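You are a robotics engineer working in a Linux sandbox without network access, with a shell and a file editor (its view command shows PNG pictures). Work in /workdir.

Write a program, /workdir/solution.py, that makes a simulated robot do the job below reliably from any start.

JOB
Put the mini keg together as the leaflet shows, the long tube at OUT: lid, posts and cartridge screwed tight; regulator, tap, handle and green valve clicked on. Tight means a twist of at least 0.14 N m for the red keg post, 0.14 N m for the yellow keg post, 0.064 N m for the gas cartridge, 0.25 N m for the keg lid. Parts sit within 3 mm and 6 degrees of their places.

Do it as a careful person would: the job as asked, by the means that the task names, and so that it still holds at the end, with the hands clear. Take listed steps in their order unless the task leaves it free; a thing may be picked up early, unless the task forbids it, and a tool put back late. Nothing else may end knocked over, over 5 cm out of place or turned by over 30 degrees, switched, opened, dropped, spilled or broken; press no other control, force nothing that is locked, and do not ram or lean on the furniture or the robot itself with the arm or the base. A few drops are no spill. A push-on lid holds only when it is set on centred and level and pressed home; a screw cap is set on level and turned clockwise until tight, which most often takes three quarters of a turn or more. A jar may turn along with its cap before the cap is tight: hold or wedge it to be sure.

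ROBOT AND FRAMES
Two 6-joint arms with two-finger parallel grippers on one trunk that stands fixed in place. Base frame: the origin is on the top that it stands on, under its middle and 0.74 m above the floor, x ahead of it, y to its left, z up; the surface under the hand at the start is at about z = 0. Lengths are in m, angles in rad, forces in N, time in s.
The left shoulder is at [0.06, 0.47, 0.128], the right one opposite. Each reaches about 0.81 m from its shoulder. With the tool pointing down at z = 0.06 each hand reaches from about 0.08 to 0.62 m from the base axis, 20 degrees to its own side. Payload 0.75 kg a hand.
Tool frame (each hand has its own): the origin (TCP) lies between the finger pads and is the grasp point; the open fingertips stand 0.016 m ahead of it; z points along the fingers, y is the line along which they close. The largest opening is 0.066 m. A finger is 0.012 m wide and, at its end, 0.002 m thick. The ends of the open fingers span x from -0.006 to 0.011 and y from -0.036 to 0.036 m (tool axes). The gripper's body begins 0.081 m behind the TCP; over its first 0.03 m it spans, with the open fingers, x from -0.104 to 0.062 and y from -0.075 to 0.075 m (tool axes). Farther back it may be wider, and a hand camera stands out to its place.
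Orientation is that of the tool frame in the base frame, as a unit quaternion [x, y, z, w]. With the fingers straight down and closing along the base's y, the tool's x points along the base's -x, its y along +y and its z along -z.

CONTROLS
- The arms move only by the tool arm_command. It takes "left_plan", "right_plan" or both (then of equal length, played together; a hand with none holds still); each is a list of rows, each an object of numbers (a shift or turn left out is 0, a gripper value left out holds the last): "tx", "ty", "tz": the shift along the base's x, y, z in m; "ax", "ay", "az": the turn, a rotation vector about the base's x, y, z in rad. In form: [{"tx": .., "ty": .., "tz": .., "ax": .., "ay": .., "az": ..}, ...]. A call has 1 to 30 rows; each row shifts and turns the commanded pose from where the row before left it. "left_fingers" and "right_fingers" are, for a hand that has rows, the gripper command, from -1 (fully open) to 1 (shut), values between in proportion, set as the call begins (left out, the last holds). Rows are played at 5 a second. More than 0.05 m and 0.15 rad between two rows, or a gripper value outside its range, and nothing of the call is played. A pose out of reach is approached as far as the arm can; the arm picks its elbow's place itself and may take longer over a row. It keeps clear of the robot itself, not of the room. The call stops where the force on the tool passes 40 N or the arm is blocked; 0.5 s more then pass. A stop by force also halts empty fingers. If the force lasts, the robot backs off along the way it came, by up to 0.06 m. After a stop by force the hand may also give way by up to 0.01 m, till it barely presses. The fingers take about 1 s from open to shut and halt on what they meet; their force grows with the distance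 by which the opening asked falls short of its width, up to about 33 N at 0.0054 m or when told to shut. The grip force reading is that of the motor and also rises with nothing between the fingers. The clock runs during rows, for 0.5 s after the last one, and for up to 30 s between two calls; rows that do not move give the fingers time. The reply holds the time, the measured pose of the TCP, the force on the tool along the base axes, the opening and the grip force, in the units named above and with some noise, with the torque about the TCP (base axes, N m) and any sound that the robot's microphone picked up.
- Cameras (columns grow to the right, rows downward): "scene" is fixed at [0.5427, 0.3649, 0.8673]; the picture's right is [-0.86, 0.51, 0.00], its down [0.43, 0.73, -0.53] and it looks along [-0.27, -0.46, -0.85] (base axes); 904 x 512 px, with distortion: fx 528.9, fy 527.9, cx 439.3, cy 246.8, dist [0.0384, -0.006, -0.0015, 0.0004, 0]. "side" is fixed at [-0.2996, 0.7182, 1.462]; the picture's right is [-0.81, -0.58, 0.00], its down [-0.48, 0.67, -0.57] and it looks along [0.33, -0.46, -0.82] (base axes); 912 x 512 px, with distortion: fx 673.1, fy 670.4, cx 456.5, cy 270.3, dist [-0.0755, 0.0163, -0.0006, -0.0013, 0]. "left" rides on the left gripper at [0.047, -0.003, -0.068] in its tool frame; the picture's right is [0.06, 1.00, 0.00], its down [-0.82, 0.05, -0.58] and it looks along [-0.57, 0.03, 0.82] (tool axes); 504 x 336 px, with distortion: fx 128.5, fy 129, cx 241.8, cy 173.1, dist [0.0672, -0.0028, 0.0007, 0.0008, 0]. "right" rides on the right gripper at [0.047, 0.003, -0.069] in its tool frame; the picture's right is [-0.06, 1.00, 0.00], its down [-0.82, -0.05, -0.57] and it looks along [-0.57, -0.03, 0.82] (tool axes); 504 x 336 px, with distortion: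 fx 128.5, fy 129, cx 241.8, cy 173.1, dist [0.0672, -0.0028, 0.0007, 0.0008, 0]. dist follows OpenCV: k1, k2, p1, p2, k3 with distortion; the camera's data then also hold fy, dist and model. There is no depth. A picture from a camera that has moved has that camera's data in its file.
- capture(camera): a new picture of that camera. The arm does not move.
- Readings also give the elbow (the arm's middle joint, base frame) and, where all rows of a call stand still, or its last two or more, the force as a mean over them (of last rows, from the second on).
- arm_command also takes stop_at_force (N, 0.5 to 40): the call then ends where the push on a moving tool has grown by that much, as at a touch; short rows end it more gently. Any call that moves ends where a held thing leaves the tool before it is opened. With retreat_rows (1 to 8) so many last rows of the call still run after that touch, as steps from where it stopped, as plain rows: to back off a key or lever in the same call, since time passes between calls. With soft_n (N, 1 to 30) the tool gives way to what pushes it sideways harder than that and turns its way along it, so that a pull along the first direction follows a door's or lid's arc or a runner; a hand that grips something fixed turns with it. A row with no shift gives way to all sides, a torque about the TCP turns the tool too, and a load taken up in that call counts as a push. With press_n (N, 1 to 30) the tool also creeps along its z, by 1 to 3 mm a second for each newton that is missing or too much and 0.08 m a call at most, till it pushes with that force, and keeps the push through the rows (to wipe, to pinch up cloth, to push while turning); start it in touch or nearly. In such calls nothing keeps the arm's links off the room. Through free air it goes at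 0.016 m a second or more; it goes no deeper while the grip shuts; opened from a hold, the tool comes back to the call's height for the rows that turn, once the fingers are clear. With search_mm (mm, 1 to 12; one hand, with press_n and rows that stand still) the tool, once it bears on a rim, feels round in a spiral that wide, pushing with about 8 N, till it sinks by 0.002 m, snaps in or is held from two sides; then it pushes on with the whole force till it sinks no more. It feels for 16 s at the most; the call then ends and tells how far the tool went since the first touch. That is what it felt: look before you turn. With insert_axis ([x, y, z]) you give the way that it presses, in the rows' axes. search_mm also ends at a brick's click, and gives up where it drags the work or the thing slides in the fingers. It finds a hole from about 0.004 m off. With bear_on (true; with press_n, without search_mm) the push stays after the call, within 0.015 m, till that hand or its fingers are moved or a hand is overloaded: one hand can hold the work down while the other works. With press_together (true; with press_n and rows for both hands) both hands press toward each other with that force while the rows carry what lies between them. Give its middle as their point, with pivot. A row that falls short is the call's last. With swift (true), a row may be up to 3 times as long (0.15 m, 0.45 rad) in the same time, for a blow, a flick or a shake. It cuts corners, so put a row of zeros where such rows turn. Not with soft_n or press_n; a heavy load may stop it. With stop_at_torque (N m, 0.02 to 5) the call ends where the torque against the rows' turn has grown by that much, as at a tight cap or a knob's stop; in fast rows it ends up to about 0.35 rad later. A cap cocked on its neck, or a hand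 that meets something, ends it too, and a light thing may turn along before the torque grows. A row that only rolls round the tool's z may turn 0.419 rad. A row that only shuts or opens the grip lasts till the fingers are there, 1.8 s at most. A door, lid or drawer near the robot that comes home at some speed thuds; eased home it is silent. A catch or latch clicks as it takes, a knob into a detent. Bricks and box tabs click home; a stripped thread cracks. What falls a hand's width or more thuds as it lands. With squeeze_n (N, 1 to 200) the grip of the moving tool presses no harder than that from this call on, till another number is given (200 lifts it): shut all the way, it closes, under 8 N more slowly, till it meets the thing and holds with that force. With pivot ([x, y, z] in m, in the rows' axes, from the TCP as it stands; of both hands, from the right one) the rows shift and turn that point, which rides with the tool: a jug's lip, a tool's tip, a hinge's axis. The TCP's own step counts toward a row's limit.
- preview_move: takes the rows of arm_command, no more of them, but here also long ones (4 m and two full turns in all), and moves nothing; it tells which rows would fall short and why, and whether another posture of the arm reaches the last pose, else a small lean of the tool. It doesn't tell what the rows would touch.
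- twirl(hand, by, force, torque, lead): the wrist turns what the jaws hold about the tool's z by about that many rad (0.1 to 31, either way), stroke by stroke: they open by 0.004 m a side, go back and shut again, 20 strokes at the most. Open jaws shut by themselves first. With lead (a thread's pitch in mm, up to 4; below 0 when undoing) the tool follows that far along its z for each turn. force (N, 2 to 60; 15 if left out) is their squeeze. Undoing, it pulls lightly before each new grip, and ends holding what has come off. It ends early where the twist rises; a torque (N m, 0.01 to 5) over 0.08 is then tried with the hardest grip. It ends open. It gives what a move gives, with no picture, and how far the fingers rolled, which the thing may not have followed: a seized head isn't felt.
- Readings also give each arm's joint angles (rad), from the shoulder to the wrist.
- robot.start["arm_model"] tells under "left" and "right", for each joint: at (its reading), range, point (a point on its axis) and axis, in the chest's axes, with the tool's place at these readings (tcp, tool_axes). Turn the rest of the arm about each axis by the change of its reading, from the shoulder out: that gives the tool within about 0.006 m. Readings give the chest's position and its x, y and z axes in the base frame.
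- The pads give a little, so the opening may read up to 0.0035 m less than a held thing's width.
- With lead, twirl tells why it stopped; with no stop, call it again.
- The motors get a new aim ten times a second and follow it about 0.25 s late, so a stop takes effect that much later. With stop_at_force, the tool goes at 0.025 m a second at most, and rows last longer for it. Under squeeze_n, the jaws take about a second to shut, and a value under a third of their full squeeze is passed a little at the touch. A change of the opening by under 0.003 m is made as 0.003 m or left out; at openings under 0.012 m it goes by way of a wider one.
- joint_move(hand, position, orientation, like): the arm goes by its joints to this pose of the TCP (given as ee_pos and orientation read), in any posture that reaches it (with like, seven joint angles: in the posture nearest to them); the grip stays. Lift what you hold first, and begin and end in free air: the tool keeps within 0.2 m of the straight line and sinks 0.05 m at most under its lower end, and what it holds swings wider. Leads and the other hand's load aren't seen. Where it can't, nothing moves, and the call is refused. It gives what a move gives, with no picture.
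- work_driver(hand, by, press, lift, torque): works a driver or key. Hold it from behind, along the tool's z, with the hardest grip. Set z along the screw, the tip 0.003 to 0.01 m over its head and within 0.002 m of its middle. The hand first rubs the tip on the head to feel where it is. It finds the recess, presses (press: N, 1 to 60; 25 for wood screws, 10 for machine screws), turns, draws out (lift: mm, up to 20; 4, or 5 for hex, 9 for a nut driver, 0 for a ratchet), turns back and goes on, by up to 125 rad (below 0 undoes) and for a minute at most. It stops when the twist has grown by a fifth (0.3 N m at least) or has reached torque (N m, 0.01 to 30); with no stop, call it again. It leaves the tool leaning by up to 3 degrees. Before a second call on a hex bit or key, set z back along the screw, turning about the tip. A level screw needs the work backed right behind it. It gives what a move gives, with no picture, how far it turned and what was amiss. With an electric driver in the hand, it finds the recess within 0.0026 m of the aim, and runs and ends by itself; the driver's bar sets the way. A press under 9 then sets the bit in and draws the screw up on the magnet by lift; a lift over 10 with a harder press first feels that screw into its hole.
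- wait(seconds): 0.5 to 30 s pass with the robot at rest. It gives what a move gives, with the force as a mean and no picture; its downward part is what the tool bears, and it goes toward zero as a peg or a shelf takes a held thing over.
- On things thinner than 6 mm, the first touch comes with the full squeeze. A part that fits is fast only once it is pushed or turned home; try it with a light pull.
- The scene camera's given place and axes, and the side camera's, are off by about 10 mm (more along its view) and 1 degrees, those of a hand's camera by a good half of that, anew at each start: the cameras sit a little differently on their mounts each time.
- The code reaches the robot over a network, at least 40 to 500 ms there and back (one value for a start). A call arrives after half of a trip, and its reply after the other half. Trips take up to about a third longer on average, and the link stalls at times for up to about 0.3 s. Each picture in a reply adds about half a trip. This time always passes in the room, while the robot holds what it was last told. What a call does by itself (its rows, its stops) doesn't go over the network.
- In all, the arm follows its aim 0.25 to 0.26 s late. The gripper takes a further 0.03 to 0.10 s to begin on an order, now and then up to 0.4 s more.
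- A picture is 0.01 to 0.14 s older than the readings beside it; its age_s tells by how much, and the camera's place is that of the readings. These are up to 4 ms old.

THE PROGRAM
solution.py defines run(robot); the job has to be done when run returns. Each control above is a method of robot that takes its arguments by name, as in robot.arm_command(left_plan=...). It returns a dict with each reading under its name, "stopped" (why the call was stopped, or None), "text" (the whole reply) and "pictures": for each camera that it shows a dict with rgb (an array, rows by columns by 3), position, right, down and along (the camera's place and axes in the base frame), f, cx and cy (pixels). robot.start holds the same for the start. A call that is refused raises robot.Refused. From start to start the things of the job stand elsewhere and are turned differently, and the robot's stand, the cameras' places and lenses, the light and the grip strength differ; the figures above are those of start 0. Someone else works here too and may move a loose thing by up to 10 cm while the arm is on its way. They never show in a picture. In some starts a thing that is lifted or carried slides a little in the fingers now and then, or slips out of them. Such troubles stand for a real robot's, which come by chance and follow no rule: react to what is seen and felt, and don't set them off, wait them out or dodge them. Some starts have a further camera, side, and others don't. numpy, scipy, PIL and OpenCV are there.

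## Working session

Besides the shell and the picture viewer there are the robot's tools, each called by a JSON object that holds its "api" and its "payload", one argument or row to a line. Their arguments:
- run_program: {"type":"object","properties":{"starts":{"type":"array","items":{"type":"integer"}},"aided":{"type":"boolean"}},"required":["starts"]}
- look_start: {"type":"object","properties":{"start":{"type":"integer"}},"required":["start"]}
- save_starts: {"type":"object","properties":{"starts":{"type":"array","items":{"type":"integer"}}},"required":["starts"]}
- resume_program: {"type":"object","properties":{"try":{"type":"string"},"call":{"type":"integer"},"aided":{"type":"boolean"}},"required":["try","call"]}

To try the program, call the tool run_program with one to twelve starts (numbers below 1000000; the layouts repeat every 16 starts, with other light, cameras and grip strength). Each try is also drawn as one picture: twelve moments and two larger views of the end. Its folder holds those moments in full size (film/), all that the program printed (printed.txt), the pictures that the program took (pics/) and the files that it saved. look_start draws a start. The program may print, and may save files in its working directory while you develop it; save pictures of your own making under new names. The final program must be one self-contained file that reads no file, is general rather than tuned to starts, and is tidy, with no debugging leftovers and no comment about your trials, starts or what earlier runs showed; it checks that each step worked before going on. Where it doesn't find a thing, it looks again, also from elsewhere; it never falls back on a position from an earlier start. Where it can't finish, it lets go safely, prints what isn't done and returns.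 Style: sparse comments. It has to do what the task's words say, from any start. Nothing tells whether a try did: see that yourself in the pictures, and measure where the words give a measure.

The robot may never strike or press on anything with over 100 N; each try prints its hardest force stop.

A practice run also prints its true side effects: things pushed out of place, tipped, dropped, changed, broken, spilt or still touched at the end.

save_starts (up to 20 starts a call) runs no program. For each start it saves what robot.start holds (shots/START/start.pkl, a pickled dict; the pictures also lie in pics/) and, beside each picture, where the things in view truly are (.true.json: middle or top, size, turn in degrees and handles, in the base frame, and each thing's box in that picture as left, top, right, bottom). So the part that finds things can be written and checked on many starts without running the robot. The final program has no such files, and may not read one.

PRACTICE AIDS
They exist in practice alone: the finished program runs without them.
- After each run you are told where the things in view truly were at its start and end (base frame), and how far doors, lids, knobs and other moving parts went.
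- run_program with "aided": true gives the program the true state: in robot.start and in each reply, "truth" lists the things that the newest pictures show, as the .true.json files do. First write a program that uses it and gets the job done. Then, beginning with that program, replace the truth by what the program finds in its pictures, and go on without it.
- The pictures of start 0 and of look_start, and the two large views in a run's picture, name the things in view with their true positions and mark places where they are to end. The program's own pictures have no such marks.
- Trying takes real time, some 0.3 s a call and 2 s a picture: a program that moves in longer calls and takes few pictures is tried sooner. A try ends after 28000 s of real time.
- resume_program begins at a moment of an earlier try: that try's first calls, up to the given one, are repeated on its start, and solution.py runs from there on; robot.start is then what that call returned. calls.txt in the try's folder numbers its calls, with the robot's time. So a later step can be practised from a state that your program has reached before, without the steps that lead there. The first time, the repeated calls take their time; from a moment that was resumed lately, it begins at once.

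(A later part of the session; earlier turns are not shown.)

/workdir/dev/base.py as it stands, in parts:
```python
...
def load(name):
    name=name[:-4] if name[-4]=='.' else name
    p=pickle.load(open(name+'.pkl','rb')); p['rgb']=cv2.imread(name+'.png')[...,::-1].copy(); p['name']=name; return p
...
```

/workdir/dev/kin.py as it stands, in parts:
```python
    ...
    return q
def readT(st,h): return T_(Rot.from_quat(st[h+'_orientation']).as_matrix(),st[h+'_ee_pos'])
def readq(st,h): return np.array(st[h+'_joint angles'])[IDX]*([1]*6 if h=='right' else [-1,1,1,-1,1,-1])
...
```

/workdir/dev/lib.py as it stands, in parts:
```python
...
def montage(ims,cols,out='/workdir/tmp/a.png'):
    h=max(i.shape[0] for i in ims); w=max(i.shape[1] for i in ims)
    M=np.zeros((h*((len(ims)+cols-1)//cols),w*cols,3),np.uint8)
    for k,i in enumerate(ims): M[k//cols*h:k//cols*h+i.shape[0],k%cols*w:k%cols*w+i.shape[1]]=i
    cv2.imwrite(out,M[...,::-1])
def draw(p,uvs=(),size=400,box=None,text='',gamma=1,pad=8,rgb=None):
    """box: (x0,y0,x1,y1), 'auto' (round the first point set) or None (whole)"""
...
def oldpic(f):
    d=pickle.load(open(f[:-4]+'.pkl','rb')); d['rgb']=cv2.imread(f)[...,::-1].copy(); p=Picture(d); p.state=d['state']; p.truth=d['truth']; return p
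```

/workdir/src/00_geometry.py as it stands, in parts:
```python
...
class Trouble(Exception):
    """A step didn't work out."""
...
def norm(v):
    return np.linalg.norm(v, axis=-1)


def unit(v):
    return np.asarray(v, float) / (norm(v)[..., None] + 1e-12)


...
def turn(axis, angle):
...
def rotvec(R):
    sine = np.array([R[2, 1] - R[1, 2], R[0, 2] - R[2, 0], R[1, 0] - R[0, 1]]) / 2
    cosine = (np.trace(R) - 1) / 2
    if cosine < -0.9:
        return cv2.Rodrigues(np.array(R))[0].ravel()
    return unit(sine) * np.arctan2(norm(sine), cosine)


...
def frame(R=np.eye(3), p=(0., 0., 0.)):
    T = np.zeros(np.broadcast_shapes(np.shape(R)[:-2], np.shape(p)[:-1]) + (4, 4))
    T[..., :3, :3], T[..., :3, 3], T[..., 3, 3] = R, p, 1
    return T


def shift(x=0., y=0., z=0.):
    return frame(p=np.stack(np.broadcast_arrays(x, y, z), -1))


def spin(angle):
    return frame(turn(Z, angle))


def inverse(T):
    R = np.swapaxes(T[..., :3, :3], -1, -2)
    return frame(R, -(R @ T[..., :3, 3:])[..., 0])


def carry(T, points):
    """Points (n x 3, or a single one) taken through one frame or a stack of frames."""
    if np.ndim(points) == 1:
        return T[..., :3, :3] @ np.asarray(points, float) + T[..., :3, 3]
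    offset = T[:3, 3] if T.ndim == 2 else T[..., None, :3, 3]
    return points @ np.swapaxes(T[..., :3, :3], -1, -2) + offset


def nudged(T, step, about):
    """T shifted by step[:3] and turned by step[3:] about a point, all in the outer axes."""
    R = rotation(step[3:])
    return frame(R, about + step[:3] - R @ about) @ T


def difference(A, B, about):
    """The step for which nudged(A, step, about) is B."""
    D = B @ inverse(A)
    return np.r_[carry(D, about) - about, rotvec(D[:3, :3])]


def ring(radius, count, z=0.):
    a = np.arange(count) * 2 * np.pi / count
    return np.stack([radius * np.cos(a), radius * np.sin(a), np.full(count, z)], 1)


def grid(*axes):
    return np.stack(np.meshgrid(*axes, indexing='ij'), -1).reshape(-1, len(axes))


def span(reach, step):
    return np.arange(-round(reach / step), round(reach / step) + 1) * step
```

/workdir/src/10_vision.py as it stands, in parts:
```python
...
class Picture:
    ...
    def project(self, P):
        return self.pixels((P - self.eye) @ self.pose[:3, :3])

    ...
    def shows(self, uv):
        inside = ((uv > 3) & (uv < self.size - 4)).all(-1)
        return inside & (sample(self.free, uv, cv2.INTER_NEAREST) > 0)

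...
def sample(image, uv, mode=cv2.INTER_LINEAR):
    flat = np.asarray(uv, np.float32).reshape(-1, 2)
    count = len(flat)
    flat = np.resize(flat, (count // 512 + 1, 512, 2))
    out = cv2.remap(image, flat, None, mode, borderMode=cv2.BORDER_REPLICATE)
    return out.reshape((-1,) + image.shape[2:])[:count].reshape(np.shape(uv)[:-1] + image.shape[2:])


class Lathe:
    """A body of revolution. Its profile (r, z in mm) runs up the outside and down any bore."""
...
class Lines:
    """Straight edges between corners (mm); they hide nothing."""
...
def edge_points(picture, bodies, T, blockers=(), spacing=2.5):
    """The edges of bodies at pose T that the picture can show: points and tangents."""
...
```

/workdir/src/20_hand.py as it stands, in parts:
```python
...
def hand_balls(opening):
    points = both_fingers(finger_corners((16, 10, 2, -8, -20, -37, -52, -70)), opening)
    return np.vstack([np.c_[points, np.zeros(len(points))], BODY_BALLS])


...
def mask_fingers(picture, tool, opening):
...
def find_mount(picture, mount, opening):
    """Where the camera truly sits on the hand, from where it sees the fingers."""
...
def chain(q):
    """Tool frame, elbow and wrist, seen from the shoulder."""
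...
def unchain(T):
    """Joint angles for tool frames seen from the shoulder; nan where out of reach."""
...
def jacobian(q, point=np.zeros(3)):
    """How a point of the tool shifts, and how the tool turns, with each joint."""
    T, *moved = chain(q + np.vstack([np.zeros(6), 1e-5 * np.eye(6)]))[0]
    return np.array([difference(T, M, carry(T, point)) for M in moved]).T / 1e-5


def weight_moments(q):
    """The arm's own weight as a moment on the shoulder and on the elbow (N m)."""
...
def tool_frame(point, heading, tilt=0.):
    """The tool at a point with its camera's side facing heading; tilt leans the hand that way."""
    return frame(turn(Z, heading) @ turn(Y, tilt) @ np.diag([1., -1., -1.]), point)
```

View /workdir/tmp/a.png

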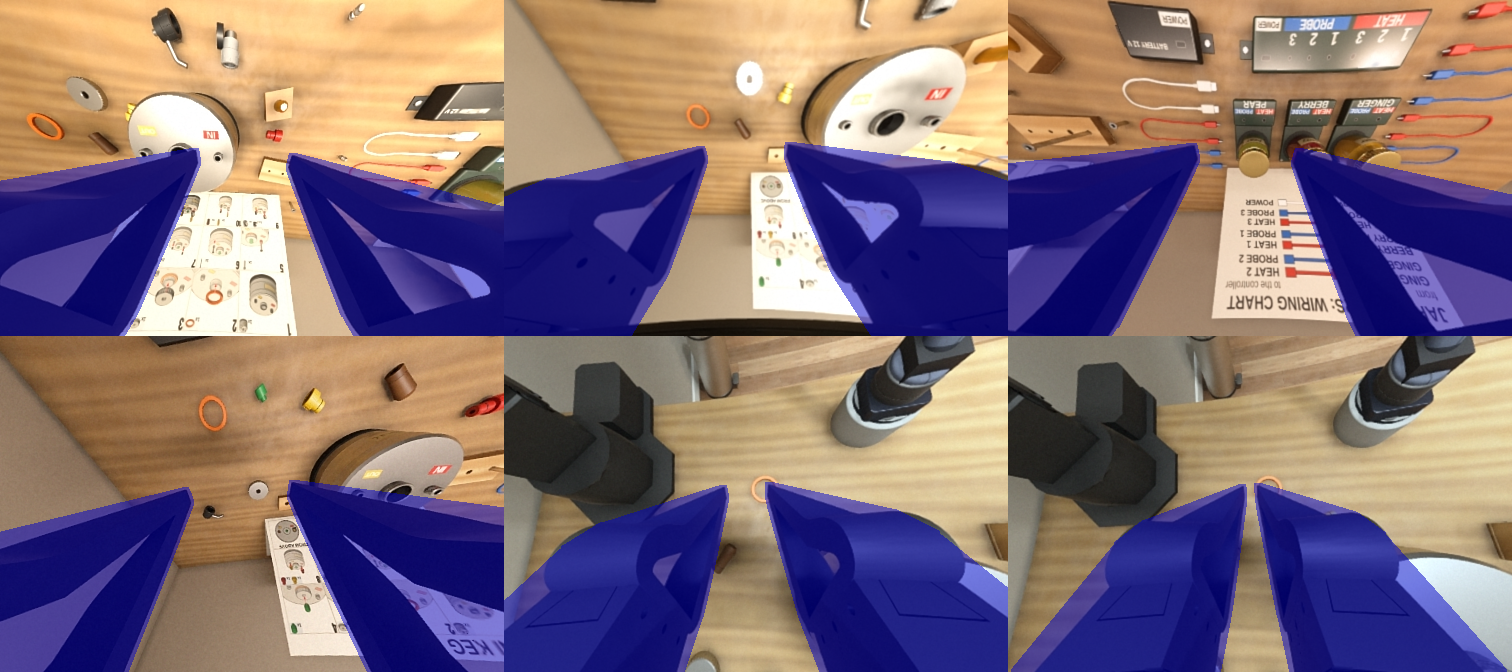

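```bash
cd /workdir && cat > src/30_kinds.py <<'E'
# ---------------------------------------------------------------- the things of the job

class Solid:
    """A box, or a cylinder along its z, that the arms keep clear of."""

    def __init__(self, place, half, round=False):
        self.place, self.half, self.round = place, np.array(half), round

    def distance(self, points, T=np.eye(4)):
        P = np.abs(carry(inverse(T @ self.place), points))
        a, b, c = (P[..., k] - self.half[k] for k in range(3))
        if self.round:
            a, b = np.hypot(P[..., 0], P[..., 1]) - self.half[0], -1.
        outside = np.sqrt(sum(np.maximum(d, 0) ** 2 for d in (a, b, c)))
        return outside + np.minimum(np.maximum(np.maximum(a, b), c), 0)


def drum(radius, z0, z1, place=np.eye(4)):
    half = np.array([radius, radius, (z1 - z0) / 2]) * MM
    return Solid(place @ shift(z=(z0 + z1) / 2 * MM), half, round=True)


def box(low, high, place=np.eye(4)):
    low, high = np.array(low) * MM, np.array(high) * MM
    return Solid(place @ frame(p=(low + high) / 2), (high - low) / 2)


def rectangle(x, y, z, half_x, half_y):
    return Lines([(x + a * half_x, y + b * half_y, z) for a, b in ((-1, -1), (1, -1), (1, 1), (-1, 1))])


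class Kind:
    """The shape of a thing: bodies give its edges, solids its bulk."""

    def __init__(self, name, bodies, solids, middle):
        self.name, self.bodies, self.solids = name, bodies, solids
        self.middle = np.array(middle) * MM


class Thing:
    def __init__(self, kind, pose):
        self.kind, self.pose = kind, pose

    @property
    def middle(self):
        return carry(self.pose, self.kind.middle)

    def distance(self, points):
        return np.min([s.distance(points, self.pose) for s in self.kind.solids], axis=0)


DECK, PORT_X, PORT_TOP, NECK_TOP = 114., 59., 124., 126.
LABEL = np.array([47.6, -34., DECK])
PORT = [(7, DECK), (7, PORT_TOP), (4.6, PORT_TOP), (4.6, 90)]
KEG = Kind('keg', [
    Lathe([(0, 0), (88, 0), (88, 15), (84.7, 15), (84.7, 108), (82, DECK), (18.7, DECK),
           (18.7, NECK_TOP), (16.6, NECK_TOP), (16.6, 60)], soft=(3, 6, 9)),
    Lathe(PORT, shift(-PORT_X * MM), soft=(0, 3)), Lathe(PORT, shift(PORT_X * MM), soft=(0, 3)),
    rectangle(*LABEL * [-1, 1, 1], 12, 6.5), rectangle(*LABEL, 12, 6.5)],
    [drum(88, 0, 16), drum(85, 0, DECK), drum(19, 0, NECK_TOP),
     drum(7, 0, PORT_TOP, shift(-PORT_X * MM)), drum(7, 0, PORT_TOP, shift(PORT_X * MM))],
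    (0, 0, DECK))
E
cat > src/40_arm.py <<'E'
# ---------------------------------------------------------------- moving

SAG = np.array([0., -2.2, -2., 0., 0., 0.]) * 1e-3
FRICTION = np.array([2., 1.4, 1.4, 3., 3., 3.]) * 1e-3
ROW_SHIFT, ROW_TURN = 0.048, 0.145
JOINT_COST = np.array([2.5, 2.5, 2., 1., 1.2, 0.8])


class Stopped(Trouble):
    """The robot ended a move by itself."""


def usable(q, spare=0.):
    with np.errstate(invalid='ignore'):
        inside = ((q > JOINT_LOW + spare) & (q < JOINT_HIGH - spare)).all(-1)
        return inside & (q[..., 4] < 1.94 + 0.11 * np.cos(q[..., 5]) - spare)


def effort(a, b):
    return norm((a - b) * JOINT_COST)


class Arm:
    def __init__(self, world, side):
        self.world, self.side = world, side
        start = world.reading
        model = start['arm_model'][side]
        axes = np.array(model['axis'])
        self.signs = np.array([1, 1, 1, -1, 1, -1]) if axes[0, 2] < 0 else np.ones(6)
        self.signs[0] = np.sign(axes[0, 2])
        self.shoulder = np.round(np.add(model['point'][1], start['chest position']), 3)
        self.facing = -np.sign(self.shoulder[1]) * 0.7
        self.aim = self.nominal(self.angles(model['at']))
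        self.told_mount = inverse(self.aim) @ Picture(start['pictures'][side]).pose
        self.seen_mount = self.told_mount
        self.errors = np.zeros(17)
        self.sag, self.friction = SAG.copy(), FRICTION.copy()
        self.aim_known = False
        self.load = self.grip = None

    def read(self, name):
        return np.array(self.world.reading[f'{self.side}_{name}'])

    def angles(self, reading):
        return np.delete(reading, 2) * self.signs

    @property
    def q(self):
        """The joint angles, sharpened by the finer reading of the tool's position."""
        q = self.angles(self.read('joint angles'))
        J = jacobian(q)[:3]
        miss = self.read('ee_pos') - self.nominal(q)[:3, 3]
        return q + J.T @ np.linalg.solve(J @ J.T + 0.02 * np.eye(3), miss)

    @property
    def opening(self):
        return float(self.read('opening'))

    @property
    def pose(self):
        return self.tool(self.q)

    def nominal(self, q):
        return frame(p=self.shoulder) @ chain(q)[0]

    # errors: joint offsets (6), give under the arm's weight (2), base shift (3), camera mount (6)

    def bent(self, q, errors):
        give = np.zeros(np.shape(q))
        give[..., 1:3] = weight_moments(q) * errors[6:8]
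        return errors[:6] + give

    def tool(self, q, errors=None):
        errors = self.errors if errors is None else errors
        return frame(p=self.shoulder + errors[8:11]) @ chain(q + self.bent(q, errors))[0]

    def mount(self, errors=None):
        return nudged(self.seen_mount, (self.errors if errors is None else errors)[11:], TIP)

    def solve(self, T):
        true = unchain(frame(p=-self.shoulder - self.errors[8:11]) @ T)
        return true - self.bent(true - self.errors[:6], self.errors)

    def reaches(self, q, spare=0.):
        return usable(q - self.facing * np.eye(6)[0], spare)

    def look(self):
        data = self.world.call('capture', camera=self.side)['pictures'][self.side]
        picture = Picture(data)
        picture.arm, picture.opening = self, self.opening
        picture.q = unchain(frame(p=-self.shoulder) @ picture.pose @ inverse(self.told_mount))
        if not np.abs(picture.q - self.q).max() < 0.1:
            picture.q = self.q
        self.place_camera(picture)
        mask_fingers(picture, picture.tool, picture.opening)
        return picture

    def place_camera(self, picture):
        picture.tool = self.tool(picture.q)
        picture.pose = picture.tool @ self.mount()

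    def loads(self, q):
        scale = np.ones(6)
        scale[1:3] = weight_moments(q)
        return scale

    def lead(self, q, sense):
        """How far the motors' aim has to run ahead of joints that move this way."""
        return (self.sag + self.friction * sense) * self.loads(q) + np.eye(6)[1] * 1e-3 * sense

    def send(self, aims, fingers=None, **options):
        """Plays tool frames as rows; returns why the robot stopped, if it did."""
        rows = []
        for T in aims:
            step = difference(self.aim, T, self.aim[:3, 3])
            count = int(max(norm(step[:3]) / ROW_SHIFT, norm(step[3:]) / ROW_TURN)) + 1
            rows += [dict(zip(('tx', 'ty', 'tz', 'ax', 'ay', 'az'), (step / count).tolist()))] * count
            self.aim = T
        if fingers is not None:
            options[f'{self.side}_fingers'] = float(fingers)
        for first in range(0, len(rows), 30):
            reply = self.world.call('arm_command', **{f'{self.side}_plan': rows[first:first + 30]},
                                    **options)
            if reply['stopped']:
                self.aim, self.aim_known = self.nominal(self.q), False
                return reply['stopped']
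        return None

    def follow(self, path, rest=1, free=True, play=3e-3, **options):
        """Goes through joint angles, a row each, and learns the joints' friction on the way."""
        behind, aims = self.q, []
        for q in path:
            behind = np.clip(behind, q - play, q + play)
            sense = (q - behind) / play
            aims.append(q + self.lead(q, sense))
        before = self.q
        stopped = self.send(self.nominal(np.array(aims + aims[-1:] * rest)), **options)
        if stopped and 'stop_at_force' not in options:
            raise Stopped(stopped)
        if free and rest and self.aim_known:
            q = self.q
            moved = (np.abs(sense) > 0.99) & ((q - before) * sense > 3e-3)
            short = np.clip(path[-1] - q, -6e-3, 6e-3) / np.maximum(self.loads(q), 1) * moved
            self.sag += 0.1 * short
            self.friction = np.clip(self.friction + 0.1 * short * sense, FRICTION / 3, FRICTION * 2)
        return stopped

    def line(self, start, goal, step=0.01, step_turn=0.08):
        """Tool frames along the straight way, without its start."""
        way = difference(start, goal, start[:3, 3])
        count = int(max(norm(way[:3]) / step, norm(way[3:]) / step_turn)) + 1
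        return np.array([nudged(start, way * (k + 1) / count, start[:3, 3]) for k in range(count)])

    def slide(self, goal, step=0.01, **options):
        path = self.solve(self.line(self.pose, goal, step))
        if not self.reaches(path, -0.1).all():
            raise Trouble('out of reach')
        return self.follow(path, **options)

    def fix_aim(self):
        """Makes the pose that the robot holds known again. The hand has to be in free air."""
        q = self.q
        T = self.nominal(q + self.lead(q, 0))
        v = rotvec(T[:3, :3])
        quaternion = np.r_[unit(v) * np.sin(norm(v) / 2), np.cos(norm(v) / 2)]
        try:
            self.world.call('joint_move', hand=self.side, position=T[:3, 3].tolist(),
                            orientation=quaternion.tolist(), like=self.read('joint angles').tolist())
        except self.world.robot.Refused:
            return
        self.aim, self.aim_known = T, True

    def travel(self, goal, rest=1, fingers=None):
        """Goes to joint angles on a way that clears everything known."""
        if not self.aim_known and self.room(self.q) > 0.03:
            self.fix_aim()
        stops = self.route(self.q, goal)
        path = []
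        for a, b in zip(stops, stops[1:]):
            probe = self.tool(np.linspace(a, b, 9))
            steps = np.array([difference(A, B, A[:3, 3]) for A, B in zip(probe, probe[1:])])
            pace = 0.025 if self.load else 0.036
            count = int(8 * max(norm(steps[:, :3]).max() / pace, norm(steps[:, 3:]).max() / 0.12)) + 1
            share = np.r_[np.arange(1, count) / count, 1 - 0.25 / count, 1]
            path += list(a + (b - a) * share[:, None])
        self.follow(path, rest, fingers=fingers)

    def route(self, start, goal):
        """The shortest clear way over raised and random stops, checked lazily."""
        ends = np.array([start, goal])
        wanted = np.minimum(self.room(ends) - 2 * MM, 0.025)

        def clear(a, b):
            q = np.linspace(a, b, int(effort(a, b) / 0.07) + 3)
            need = np.minimum((wanted + 0.06 * effort(q[:, None], ends)).min(1), 0.025)
            return (self.room(q) >= need).all()

        if clear(start, goal):
            return ends
        T = self.tool(ends)
        backed = [shift(z=up) @ T @ shift(z=-back) for up in (0, 0.04, 0.09, 0.16) for back in (0, 0.05)]
        nodes = self.solve(np.vstack(backed[1:]))
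        for count in (30, 150):
            mixed = start + (goal - start) * self.world.dice.random((count, 1))
            noise = self.world.dice.normal(size=(count, 6)) * 0.35
            nodes = np.vstack([nodes, mixed + noise - [0, 0.25, 0, 0, 0, 0]])
            nodes = nodes[self.reaches(nodes)]
            nodes = nodes[self.room(nodes) > wanted.min()]
            stops = shortest_way(np.vstack([ends, nodes]), clear)
            if stops is not None:
                return stops
        raise Trouble('no clear way')

    def balls(self, q, opening=None):
        """Centres and radii of balls that cover the hand, the load and the links."""
        hand = hand_balls(self.opening if opening is None else opening)
        _, elbow, wrist = chain(q + self.bent(q, self.errors))
        links = [wrist + (elbow - wrist) * k / 6 for k in range(1, 7)] + [elbow * 0.8, elbow * 0.6]
        centres = [carry(self.tool(q), hand[:, :3]), np.stack(links, -2) + self.shoulder]
        return np.concatenate(centres, -2), np.r_[hand[:, 3], np.full(len(links), 0.04)]

    def room(self, q, opening=None, ignore=()):
        """The least distance from the arm, and from what it holds, to anything else."""
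        centres, radii = self.balls(q, opening)
        if self.load:
            skin = carry(self.tool(q) @ self.grip, self.load.kind.skin)
            centres, radii = np.concatenate([centres, skin], -2), np.r_[radii, np.zeros(skin.shape[-2])]
        return self.world.room(centres, radii, self, (self.load, *ignore))

    def settle(self, goal, point, within=0.5 * MM, height=1 * MM, tries=5):
        """Brings a point of the tool to where goal puts it, mostly with the light wrist joints."""
        target = carry(goal, point)
        weight = 1 / np.array([within, within, height, 0.02, 0.02, 0.05]) * 2.5
        for _ in range(tries):
            q = self.q
            miss = difference(self.tool(q), goal, carry(self.tool(q), point))
            if norm(miss[:2]) < within and abs(miss[2]) < height and norm(miss[3:]) < 0.02:
                break
            J = jacobian(q, point) * weight[:, None]
            stiff = 1 / np.array([3, 2, 4, 20, 20, 20]) * 1e3
            for _ in range(2):
                step = np.linalg.solve(J.T @ J + np.diag(stiff ** 2), J.T @ (weight * miss))
                stiff[:3] = np.where(np.abs(step[:3]) < 1.2e-3, 1e5, 100)
            self.follow([q + step], play=0.7e-3)
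        return target - carry(self.pose, point)

    def set_fingers(self, opening, squeeze=200., rows=1):
        command = np.clip(1 - 2 * opening / WIDE, -1, 1)
        self.send([self.aim] * rows, fingers=command, squeeze_n=squeeze)


def shortest_way(nodes, clear):
    """From nodes[0] to nodes[1] over links that pass clear()."""
    cost = effort(nodes[:, None], nodes) + 0.5
    checked = set()
    for _ in range(150):
        total, came = cost[0].copy(), np.zeros(len(nodes), int)
        for _ in range(4):
            via = total[:, None] + cost
            better = via.min(0) < total
            came, total = np.where(better, via.argmin(0), came), np.minimum(total, via.min(0))
        if not np.isfinite(total[1]):
            return None
        way = [1]
        while way[0]:
            way.insert(0, came[way[0]])
        for a, b in zip(way, way[1:]):
            if (a, b) not in checked and not clear(nodes[a], nodes[b]):
                cost[a, b] = cost[b, a] = np.inf
                break
            checked.add((a, b))
        else:
            return nodes[way]
    return None


class World:
    """The robot and everything that it knows of."""

    def __init__(self, robot):
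        self.robot, self.reading = robot, robot.start
        self.dice = np.random.default_rng(0)
        self.arms = [Arm(self, side) for side in ('right', 'left')]
        fixtures = [drum(50, 0, 60), drum(32, 0, 1000), box((690, -900, 0), (900, 900, 900)),
                    box((-300, -900, 0), (900, -640, 900))]
        for arm in self.arms:
            foot = frame(p=arm.shoulder * [1, 1, 0])
            fixtures += [drum(112, 0, 22, foot), drum(65, 0, 150, foot)]
        self.things = [Thing(Kind('stand and walls', [], fixtures, (0, 0, 0)), np.eye(4))]

    def call(self, control, **arguments):
        reply = getattr(self.robot, control)(**arguments)
        if 'clock' in reply:
            self.reading = reply
        return reply

    def other(self, arm):
        return self.arms[arm is self.arms[0]]

    def room(self, centres, radii, arm, ignore=(), table=True):
        least = np.minimum(centres[..., 2] - radii if table else 0.1, np.full(centres.shape[:-1], 0.1))
        flat = centres.reshape(-1, 3)
        low, high = flat.min(0), flat.max(0)
        for thing in self.things:
            for solid in thing.kind.solids if thing not in ignore else ():
                middle = carry(thing.pose, solid.place[:3, 3])
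                if norm(middle - np.clip(middle, low, high)) < norm(solid.half) + 0.08:
                    least = np.minimum(least, solid.distance(centres, thing.pose) - radii)
        others, sizes = self.other(arm).balls(self.other(arm).q)
        for centre, size in zip(others[::4], sizes[::4]):
            if norm(centre - np.clip(centre, low, high)) < 0.2:
                least = np.minimum(least, norm(centres - centre) - radii - size - 0.04)
        return least.min(-1)
E
cat > src/50_find.py <<'E'
# ---------------------------------------------------------------- finding things

WORK_LOW, WORK_HIGH = np.array([0.03, -0.62]), np.array([0.66, 0.36])
GAZE = unit(np.array([-0.27, 0., 1.]))


def tint(picture):
    """Per pixel: log brightness, redness and yellowness, each against the table's wood."""
    if 'tint' not in picture.cache:
        r, g, b = cv2.split(np.log(cv2.GaussianBlur(picture.rgb.astype(np.float32), (0, 0), 0.6) + 12))
        image = cv2.merge([(r + g + b) / 3, r - g, g - b])
        uv = picture.project(np.c_[grid(np.arange(0.05, 0.6, 0.01), np.arange(-0.6, 0.33, 0.01)),
                                   np.zeros(55 * 93)])
        wood = sample(image, uv[picture.shows(uv)])
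        wood = wood[wood[:, 1] + wood[:, 2] > 0.3]
        picture.wood = np.median(wood, 0) if len(wood) > 50 else np.array([4.9, 0.28, 0.4])
        picture.cache['tint'] = image - picture.wood.astype(np.float32)
    return picture.cache['tint']


def ramp(value, zero, one):
    return np.clip((value - zero) / (one - zero), 0, 1)


def peaks(score, count, apart):
    """Indices of the highest places of a map that lie apart by so many cells."""
    score, found = score.copy(), []
    for _ in range(count):
        i, j = np.unravel_index(score.argmax(), score.shape)
        found.append((i, j))
        score[max(i - apart, 0):i + apart + 1, max(j - apart, 0):j + apart + 1] = -np.inf
    return found


def disc_mean(image, inner, outer):
    r = norm(grid(span(outer, 1), span(outer, 1))).reshape(2 * round(outer) + 1, -1)
    kernel = ((r >= inner) & (r <= outer)).astype(np.float32)
    return cv2.filter2D(image.astype(np.float32), -1, kernel / kernel.sum())


def edges_of(kind, blockers=()):
    return lambda picture, T: edge_points(picture, kind.bodies, T, blockers)


def spot_keg(picture):
    """The keg in a picture whose camera may be some degrees off: by its deck, neck and labels."""
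    xs, ys = np.arange(0.05, 0.65, 0.003), np.arange(-0.5, 0.35, 0.003)
    cells = np.c_[grid(xs, ys), np.full(len(xs) * len(ys), DECK * MM)].reshape(len(xs), -1, 3)
    uv = picture.project(cells)
    light, red, yellow = np.moveaxis(sample(tint(picture), uv), -1, 0)
    grey = ramp(red + yellow, -0.2, -0.4) * ramp(light, -0.8, -0.3) * picture.shows(uv)
    hole = np.clip(disc_mean(light, 9, 14) - disc_mean(light, 0, 3.5), 0, 1.2)
    score = disc_mean(grey, 9, 24) - disc_mean(grey, 32, 38) + hole * picture.shows(uv) * 0.6
    yaws, scales = grid(np.arange(72) * 5 * DEG, np.arange(0.85, 1.2, 0.05)).T
    marks = np.vstack([(ring(4, 5) + LABEL * [side, 1, 0]) for side in (-1, 1)]
                      + [ring(1.5, 5) + [side * PORT_X, 0, 0] for side in (-1, 1)]) * MM
    fits = []
    for cell in peaks(score, 3, 12):
        spots = cells[cell] + carry(spin(yaws), marks) * scales[:, None, None]
        seen = sample(tint(picture), picture.project(spots)).reshape(-1, 4, 5, 3).mean(2)
        match = (np.minimum(seen[:, 0, 1], 0.3) * 3 + np.minimum(seen[:, 1, 2] - seen[:, 1, 1], 0.3)
                 - seen[:, 2:, 0].mean(1) * 0.5)
        k = match.argmax()
        deck = picture.eye + (cells[cell] - picture.eye) / scales[k]
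        T = frame(turn(Z, yaws[k]), deck - KEG.middle)
        fits.append(Fit([picture], edges_of(KEG), T, KEG.middle, np.repeat([0.01, 0.08], 3),
                        (8, 6, 4, 3, 2, 1.5), slack=(0, 0)))
    return max(fits, key=lambda fit: fit.score)


def calibrate(arms, sights, keg):
    """Fits the arms' errors and the keg's place to (picture, fit) pairs of the keg."""
    doubt = np.r_[0.012, 0.02, 0.02, 0.05, 0.04, 0.07, 0.002, 0.002, [1.5 * MM] * 3,
                  [0.25 * MM] * 3, [0.003] * 3]
    doubt = np.r_[0.1, 0.1, 1., np.tile(doubt, len(arms))]
    seen = np.array([inverse(picture.pose) @ fit.alone for picture, fit in sights])
    angles = np.array([picture.q for picture, _ in sights])
    owner = np.array([arms.index(picture.arm) for picture, _ in sights])
    slack = np.diag(np.repeat([0.3 * MM, 0.003], 3) ** 2)
    roots = np.array([np.linalg.cholesky(np.linalg.inv(np.linalg.inv(fit.H + np.eye(6)) + slack)).T
                      for _, fit in sights])
    start = keg.pose

    def placed(x):
        return shift(x[0], x[1]) @ start @ spin(x[2])

    def misses(x):
        T, out = placed(x), np.zeros((len(sights), 6))
        for k, arm in enumerate(arms):
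            errors, own = x[3 + 17 * k:20 + 17 * k], np.flatnonzero(owner == k)
            for i, S in zip(own, arm.tool(angles[own], errors) @ arm.mount(errors) @ seen[own]):
                out[i] = roots[i] @ difference(T, S, carry(T, KEG.middle))
        return out

    x = np.concatenate([np.zeros(3)] + [arm.errors for arm in arms])
    for _ in range(8):
        miss = misses(x)
        weight = np.repeat(1 / np.sqrt(1 + (miss ** 2).sum(1) / 25), 6)
        J = np.stack([(misses(x + 1e-4 * d) - miss).ravel() / 1e-4 for d in np.diag(doubt)], 1)
        x = x - doubt * np.linalg.solve(J.T @ (J * weight[:, None]) + np.eye(len(x)),
                                        J.T @ (weight * miss.ravel()) + x / doubt)
    for k, arm in enumerate(arms):
        arm.errors = x[3 + 17 * k:20 + 17 * k]
    keg.pose = placed(x)
    return norm(misses(x))


def viewpoints(arm, point, distances, tilts, room=0.03, gaze=GAZE):
    """Joint angles and camera places from which the hand's camera looks at a point."""
    heading, tilt, distance = grid(np.arange(18) * 20 * DEG, np.array(tilts) * DEG, distances).T
    T = tool_frame(np.zeros(3), heading, tilt)
    eyes = point - T[:, :3, :3] @ gaze * distance[:, None]
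    T[:, :3, 3] = eyes - T[:, :3, :3] @ arm.mount()[:3, 3]
    q = arm.solve(T)
    keep = arm.reaches(q, 0.05)
    q, eyes = q[keep], eyes[keep]
    keep = arm.room(q) > room if len(q) else []
    return q[keep], eyes[keep]
E
cat > src/60_survey.py <<'E'
# ---------------------------------------------------------------- getting to know the scene

def obstacle(name, *solids):
    return Thing(Kind(name, [], list(solids), (0, 0, 0)), np.eye(4))


def home_angles(arm):
    return np.array([arm.facing * 0.25, -0.45, 1.75, 0., 1.55, 0.])


def park(arm):
    if effort(arm.q, home_angles(arm)) > 0.3:
        arm.travel(home_angles(arm), rest=0)


def learn_mount(arm):
    for attempt in range(4):
        picture = arm.look()
        picture.free[:] = 1
        mount, score = find_mount(picture, arm.told_mount, arm.opening)
        if score > 0.7:
            arm.seen_mount = mount
            return
        arm.travel(home_angles(arm) + [0.3 * attempt * arm.facing, 0.2, -0.1, 0, 0, 0], rest=2)
    raise Trouble(f'the {arm.side} camera does not show its fingers')


def first_sight(arm, guesses):
    for x, y in guesses:
        q, _ = viewpoints(arm, np.array([x, y, DECK * MM]), (0.19, 0.22), (-30, -15, 0, 15, 30, 45))
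        if len(q):
            arm.travel(q[np.argmin(effort(q, arm.q) + 4 * np.abs(q[:, 4] - 1.3))], rest=2)
            picture = arm.look()
            fit = spot_keg(picture)
            if fit.score > 0.35 and fit.count > 150:
                return picture, fit
    raise Trouble('the keg was not found')


def keg_sight(picture, keg, reaches):
    return picture, Fit([picture], edges_of(KEG), keg.pose, KEG.middle, np.repeat([0.01, 0.06], 3),
                        reaches, slack=(0, 0))


def learn_arm(world, arm, sights, keg, count=10):
    """Looks at the keg from postures that lie far apart and fits the arm's errors to that."""
    arms = world.arms[:world.arms.index(arm) + 1]
    own = [sights[-1][0].q]
    calibrate(arms, sights, keg)
    for k in range(count):
        q, _ = viewpoints(arm, keg.middle, (0.14, 0.17, 0.21), (-45, -30, -15, 0, 15, 30, 45))
        novelty = effort(q[:, None], np.array(own)).min(1)
        arm.travel(q[np.argmax(np.minimum(novelty, 0.8 + 0.5 * k) - 0.25 * effort(q, arm.q))], rest=2)
        picture = arm.look()
        own.append(picture.q)
        sight = keg_sight(picture, keg, (8, 6, 4, 3, 2, 1.5))
        if sight[1].score < 0.35:
            sight = max(sight, (picture, spot_keg(picture)), key=lambda s: s[1].score)
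        if sight[1].score > 0.3:
            sights.append(sight)
            calibrate(arms, sights, keg)
        picture.cache.clear()
    for k, (picture, _) in enumerate(sights):
        picture.arm.place_camera(picture)
        sights[k] = keg_sight(picture, keg, (3, 2, 1.5))
        picture.cache.clear()
    return calibrate(arms, sights, keg)
E
cat >> dev/lib.py <<'E'
class Tape:
    """records every reply for replay"""
    def __init__(s,robot):
        s.robot=robot; s.start=robot.start; s.Refused=robot.Refused; s.n=0; s.f=open('tape.pkl','wb'); pickle.dump(('start',{},robot.start),s.f); s.t0=time.time()
    def __getattr__(s,name):
        if name.startswith('__'): raise AttributeError(name)
        def call(**k):
            s.n+=1
            try: r=getattr(s.robot,name)(**k)
            except s.Refused as e:
                print('REFUSED',name,e); pickle.dump((name,k,{'refused':str(e)}),s.f); raise
            lean=dict(r); lean['pictures']={c:{**p,'rgb':cv2.imencode('.png',p['rgb'])[1]} for c,p in (r.get('pictures') or {}).items()}
            pickle.dump((name,k,lean),s.f); s.f.flush(); s.last=r
            if r.get('truth'): s.truth=r['truth']
            if r.get('stopped'): print('  [stop]',s.n,name,r['stopped'])
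            return r
        return call
def tape(run):
    f=open(f'{run}/tape.pkl','rb'); out=[]
    while True:
        try: out.append(pickle.load(f))
        except Exception: return out
def unpack(r):
    r=dict(r); r['pictures']={c:{**p,'rgb':cv2.imdecode(p['rgb'],1)} for c,p in r['pictures'].items()}; return r
class Replay:
    class Refused(Exception): pass
    def __init__(s,run,n=0): s.T=tape(run); s.start=s.T[0][2]; s.n=n
    def __getattr__(s,name):
        if name.startswith('__'): raise AttributeError(name)
        def call(**k):
            s.n+=1; n,_,r=s.T[s.n]
            assert n==name,(s.n,n,name)
            if 'refused' in r: raise s.Refused(r['refused'])
            if r.get('truth'): s.truth=r['truth']
            return unpack(r)
        return call
class _P(pickle.Pickler):
    def persistent_id(s,o):
        if isinstance(o,(Tape,Replay)): return 'robot'
        if isinstance(o,Kind):
            for k,v in globals().items():
                if v is o: return k
    def reducer_override(s,o):
        if isinstance(o,Picture):
            d={k:v for k,v in o.__dict__.items() if k not in('cache','rgb','free')}
            return _pic,(cv2.imencode('.png',o.rgb)[1],cv2.imencode('.png',o.free)[1]),d
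        return NotImplemented
def _pic(rgb,free):
    p=Picture.__new__(Picture); p.rgb=cv2.imdecode(rgb,1); p.free=cv2.imdecode(free,0); p.cache={}; return p
def dump(o,name): _P(open(name,'wb')).dump(o)
def undump(name,robot=None):
    class U(pickle.Unpickler):
        def persistent_load(s,k): return robot if k=='robot' else globals()[k]
    return U(open(name,'rb')).load()
def truths(start):
    out={}
    for f in glob.glob(f'/workdir/shots/{start%16}/pics/*.true.json'):
        for t in json.load(open(f))['things']: out[t['name'],tuple(t['centre'])]=t
    return list(out.values())
def start_no(): return int(os.getcwd().split('start')[-1].split('_')[0])
E
cat > tmp/b.py <<'E'
import sys; sys.path.insert(0,'dev')
from lib import *
ims=[]
fs=sorted(glob.glob('runs/006_start*/my/*.png'))[::9]
for f in fs:
    p=oldpic(f); h='left' if 'left' in f else 'right'; X0=frame(p=[0,0,0])
    s=p.state; from scipy.spatial.transform import Rotation as R; T=frame(R.from_quat(s[h+'_orientation']).as_matrix(),s[h+'_ee_pos']); cam=p.pose
    Xm,sc=find_mount(p,inverse(T)@cam,.0659); p.pose=T@Xm; mask_fingers(p,T,.0659)
    t=time.time(); f=spot_keg(p); print(round(sc,2),round(f.score,2),f.count,f.about,round(time.time()-t,2),p.wood)
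    ims.append(draw(p,[p.project(edge_points(p,KEG.bodies,f.pose)[0])],380,'auto'))
montage(ims,5)
E
python tmp/b.py
```

```text
0.87 0.49 321 [ 0.3255 -0.0568  0.1138] 0.07 [5.042  0.2361 0.3792]
0.87 0.25 294 [ 0.3298 -0.0545  0.1064] 0.07 [4.9259 0.2448 0.393 ]
0.87 0.24 223 [0.2771 0.2602 0.1216] 0.07 [5.066  0.2366 0.3829]
0.86 0.12 160 [0.4108 0.2475 0.1151] 0.07 [5.0623 0.2433 0.4088]
0.67 0.25 255 [ 0.3227 -0.0436  0.1062] 0.07 [5.2335 0.2102 0.3641]
0.88 0.6 303 [ 0.3346 -0.0611  0.1064] 0.07 [4.9935 0.2668 0.432 ]
0.82 0.51 296 [ 0.3325 -0.0667  0.111 ] 0.07 [5.1882 0.2644 0.436 ]
0.89 0.71 289 [ 0.3315 -0.062   0.0968] 0.07 [4.9246 0.2759 0.434 ]
0.9 0.59 321 [ 0.3304 -0.0604  0.1002] 0.08 [4.9378 0.2662 0.4262]
0.88 0.48 303 [ 0.2956 -0.0536  0.1136] 0.07 [4.8457 0.1465 0.2911]
0.84 0.44 203 [ 0.3016 -0.0537  0.1128] 0.08 [5.0979 0.1317 0.2848]
0.81 0.51 317 [ 0.2985 -0.0558  0.1152] 0.08 [5.1053 0.1299 0.2811]
0.85 0.58 199 [ 0.2963 -0.0579  0.1142] 0.07 [4.6193 0.1665 0.349 ]
0.87 0.48 324 [ 0.3028 -0.0563  0.1094] 0.08 [4.7386 0.245  0.3815]
0.86 0.55 224 [ 0.3043 -0.0578  0.1139] 0.07 [4.7814 0.2374 0.3666]
0.8 0.15 153 [ 0.2993 -0.0578  0.1276] 0.07 [4.3764 0.264  0.4275]
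0.87 0.34 265 [ 0.308  -0.0541  0.1085] 0.07 [4.6292 0.2491 0.3939]
```

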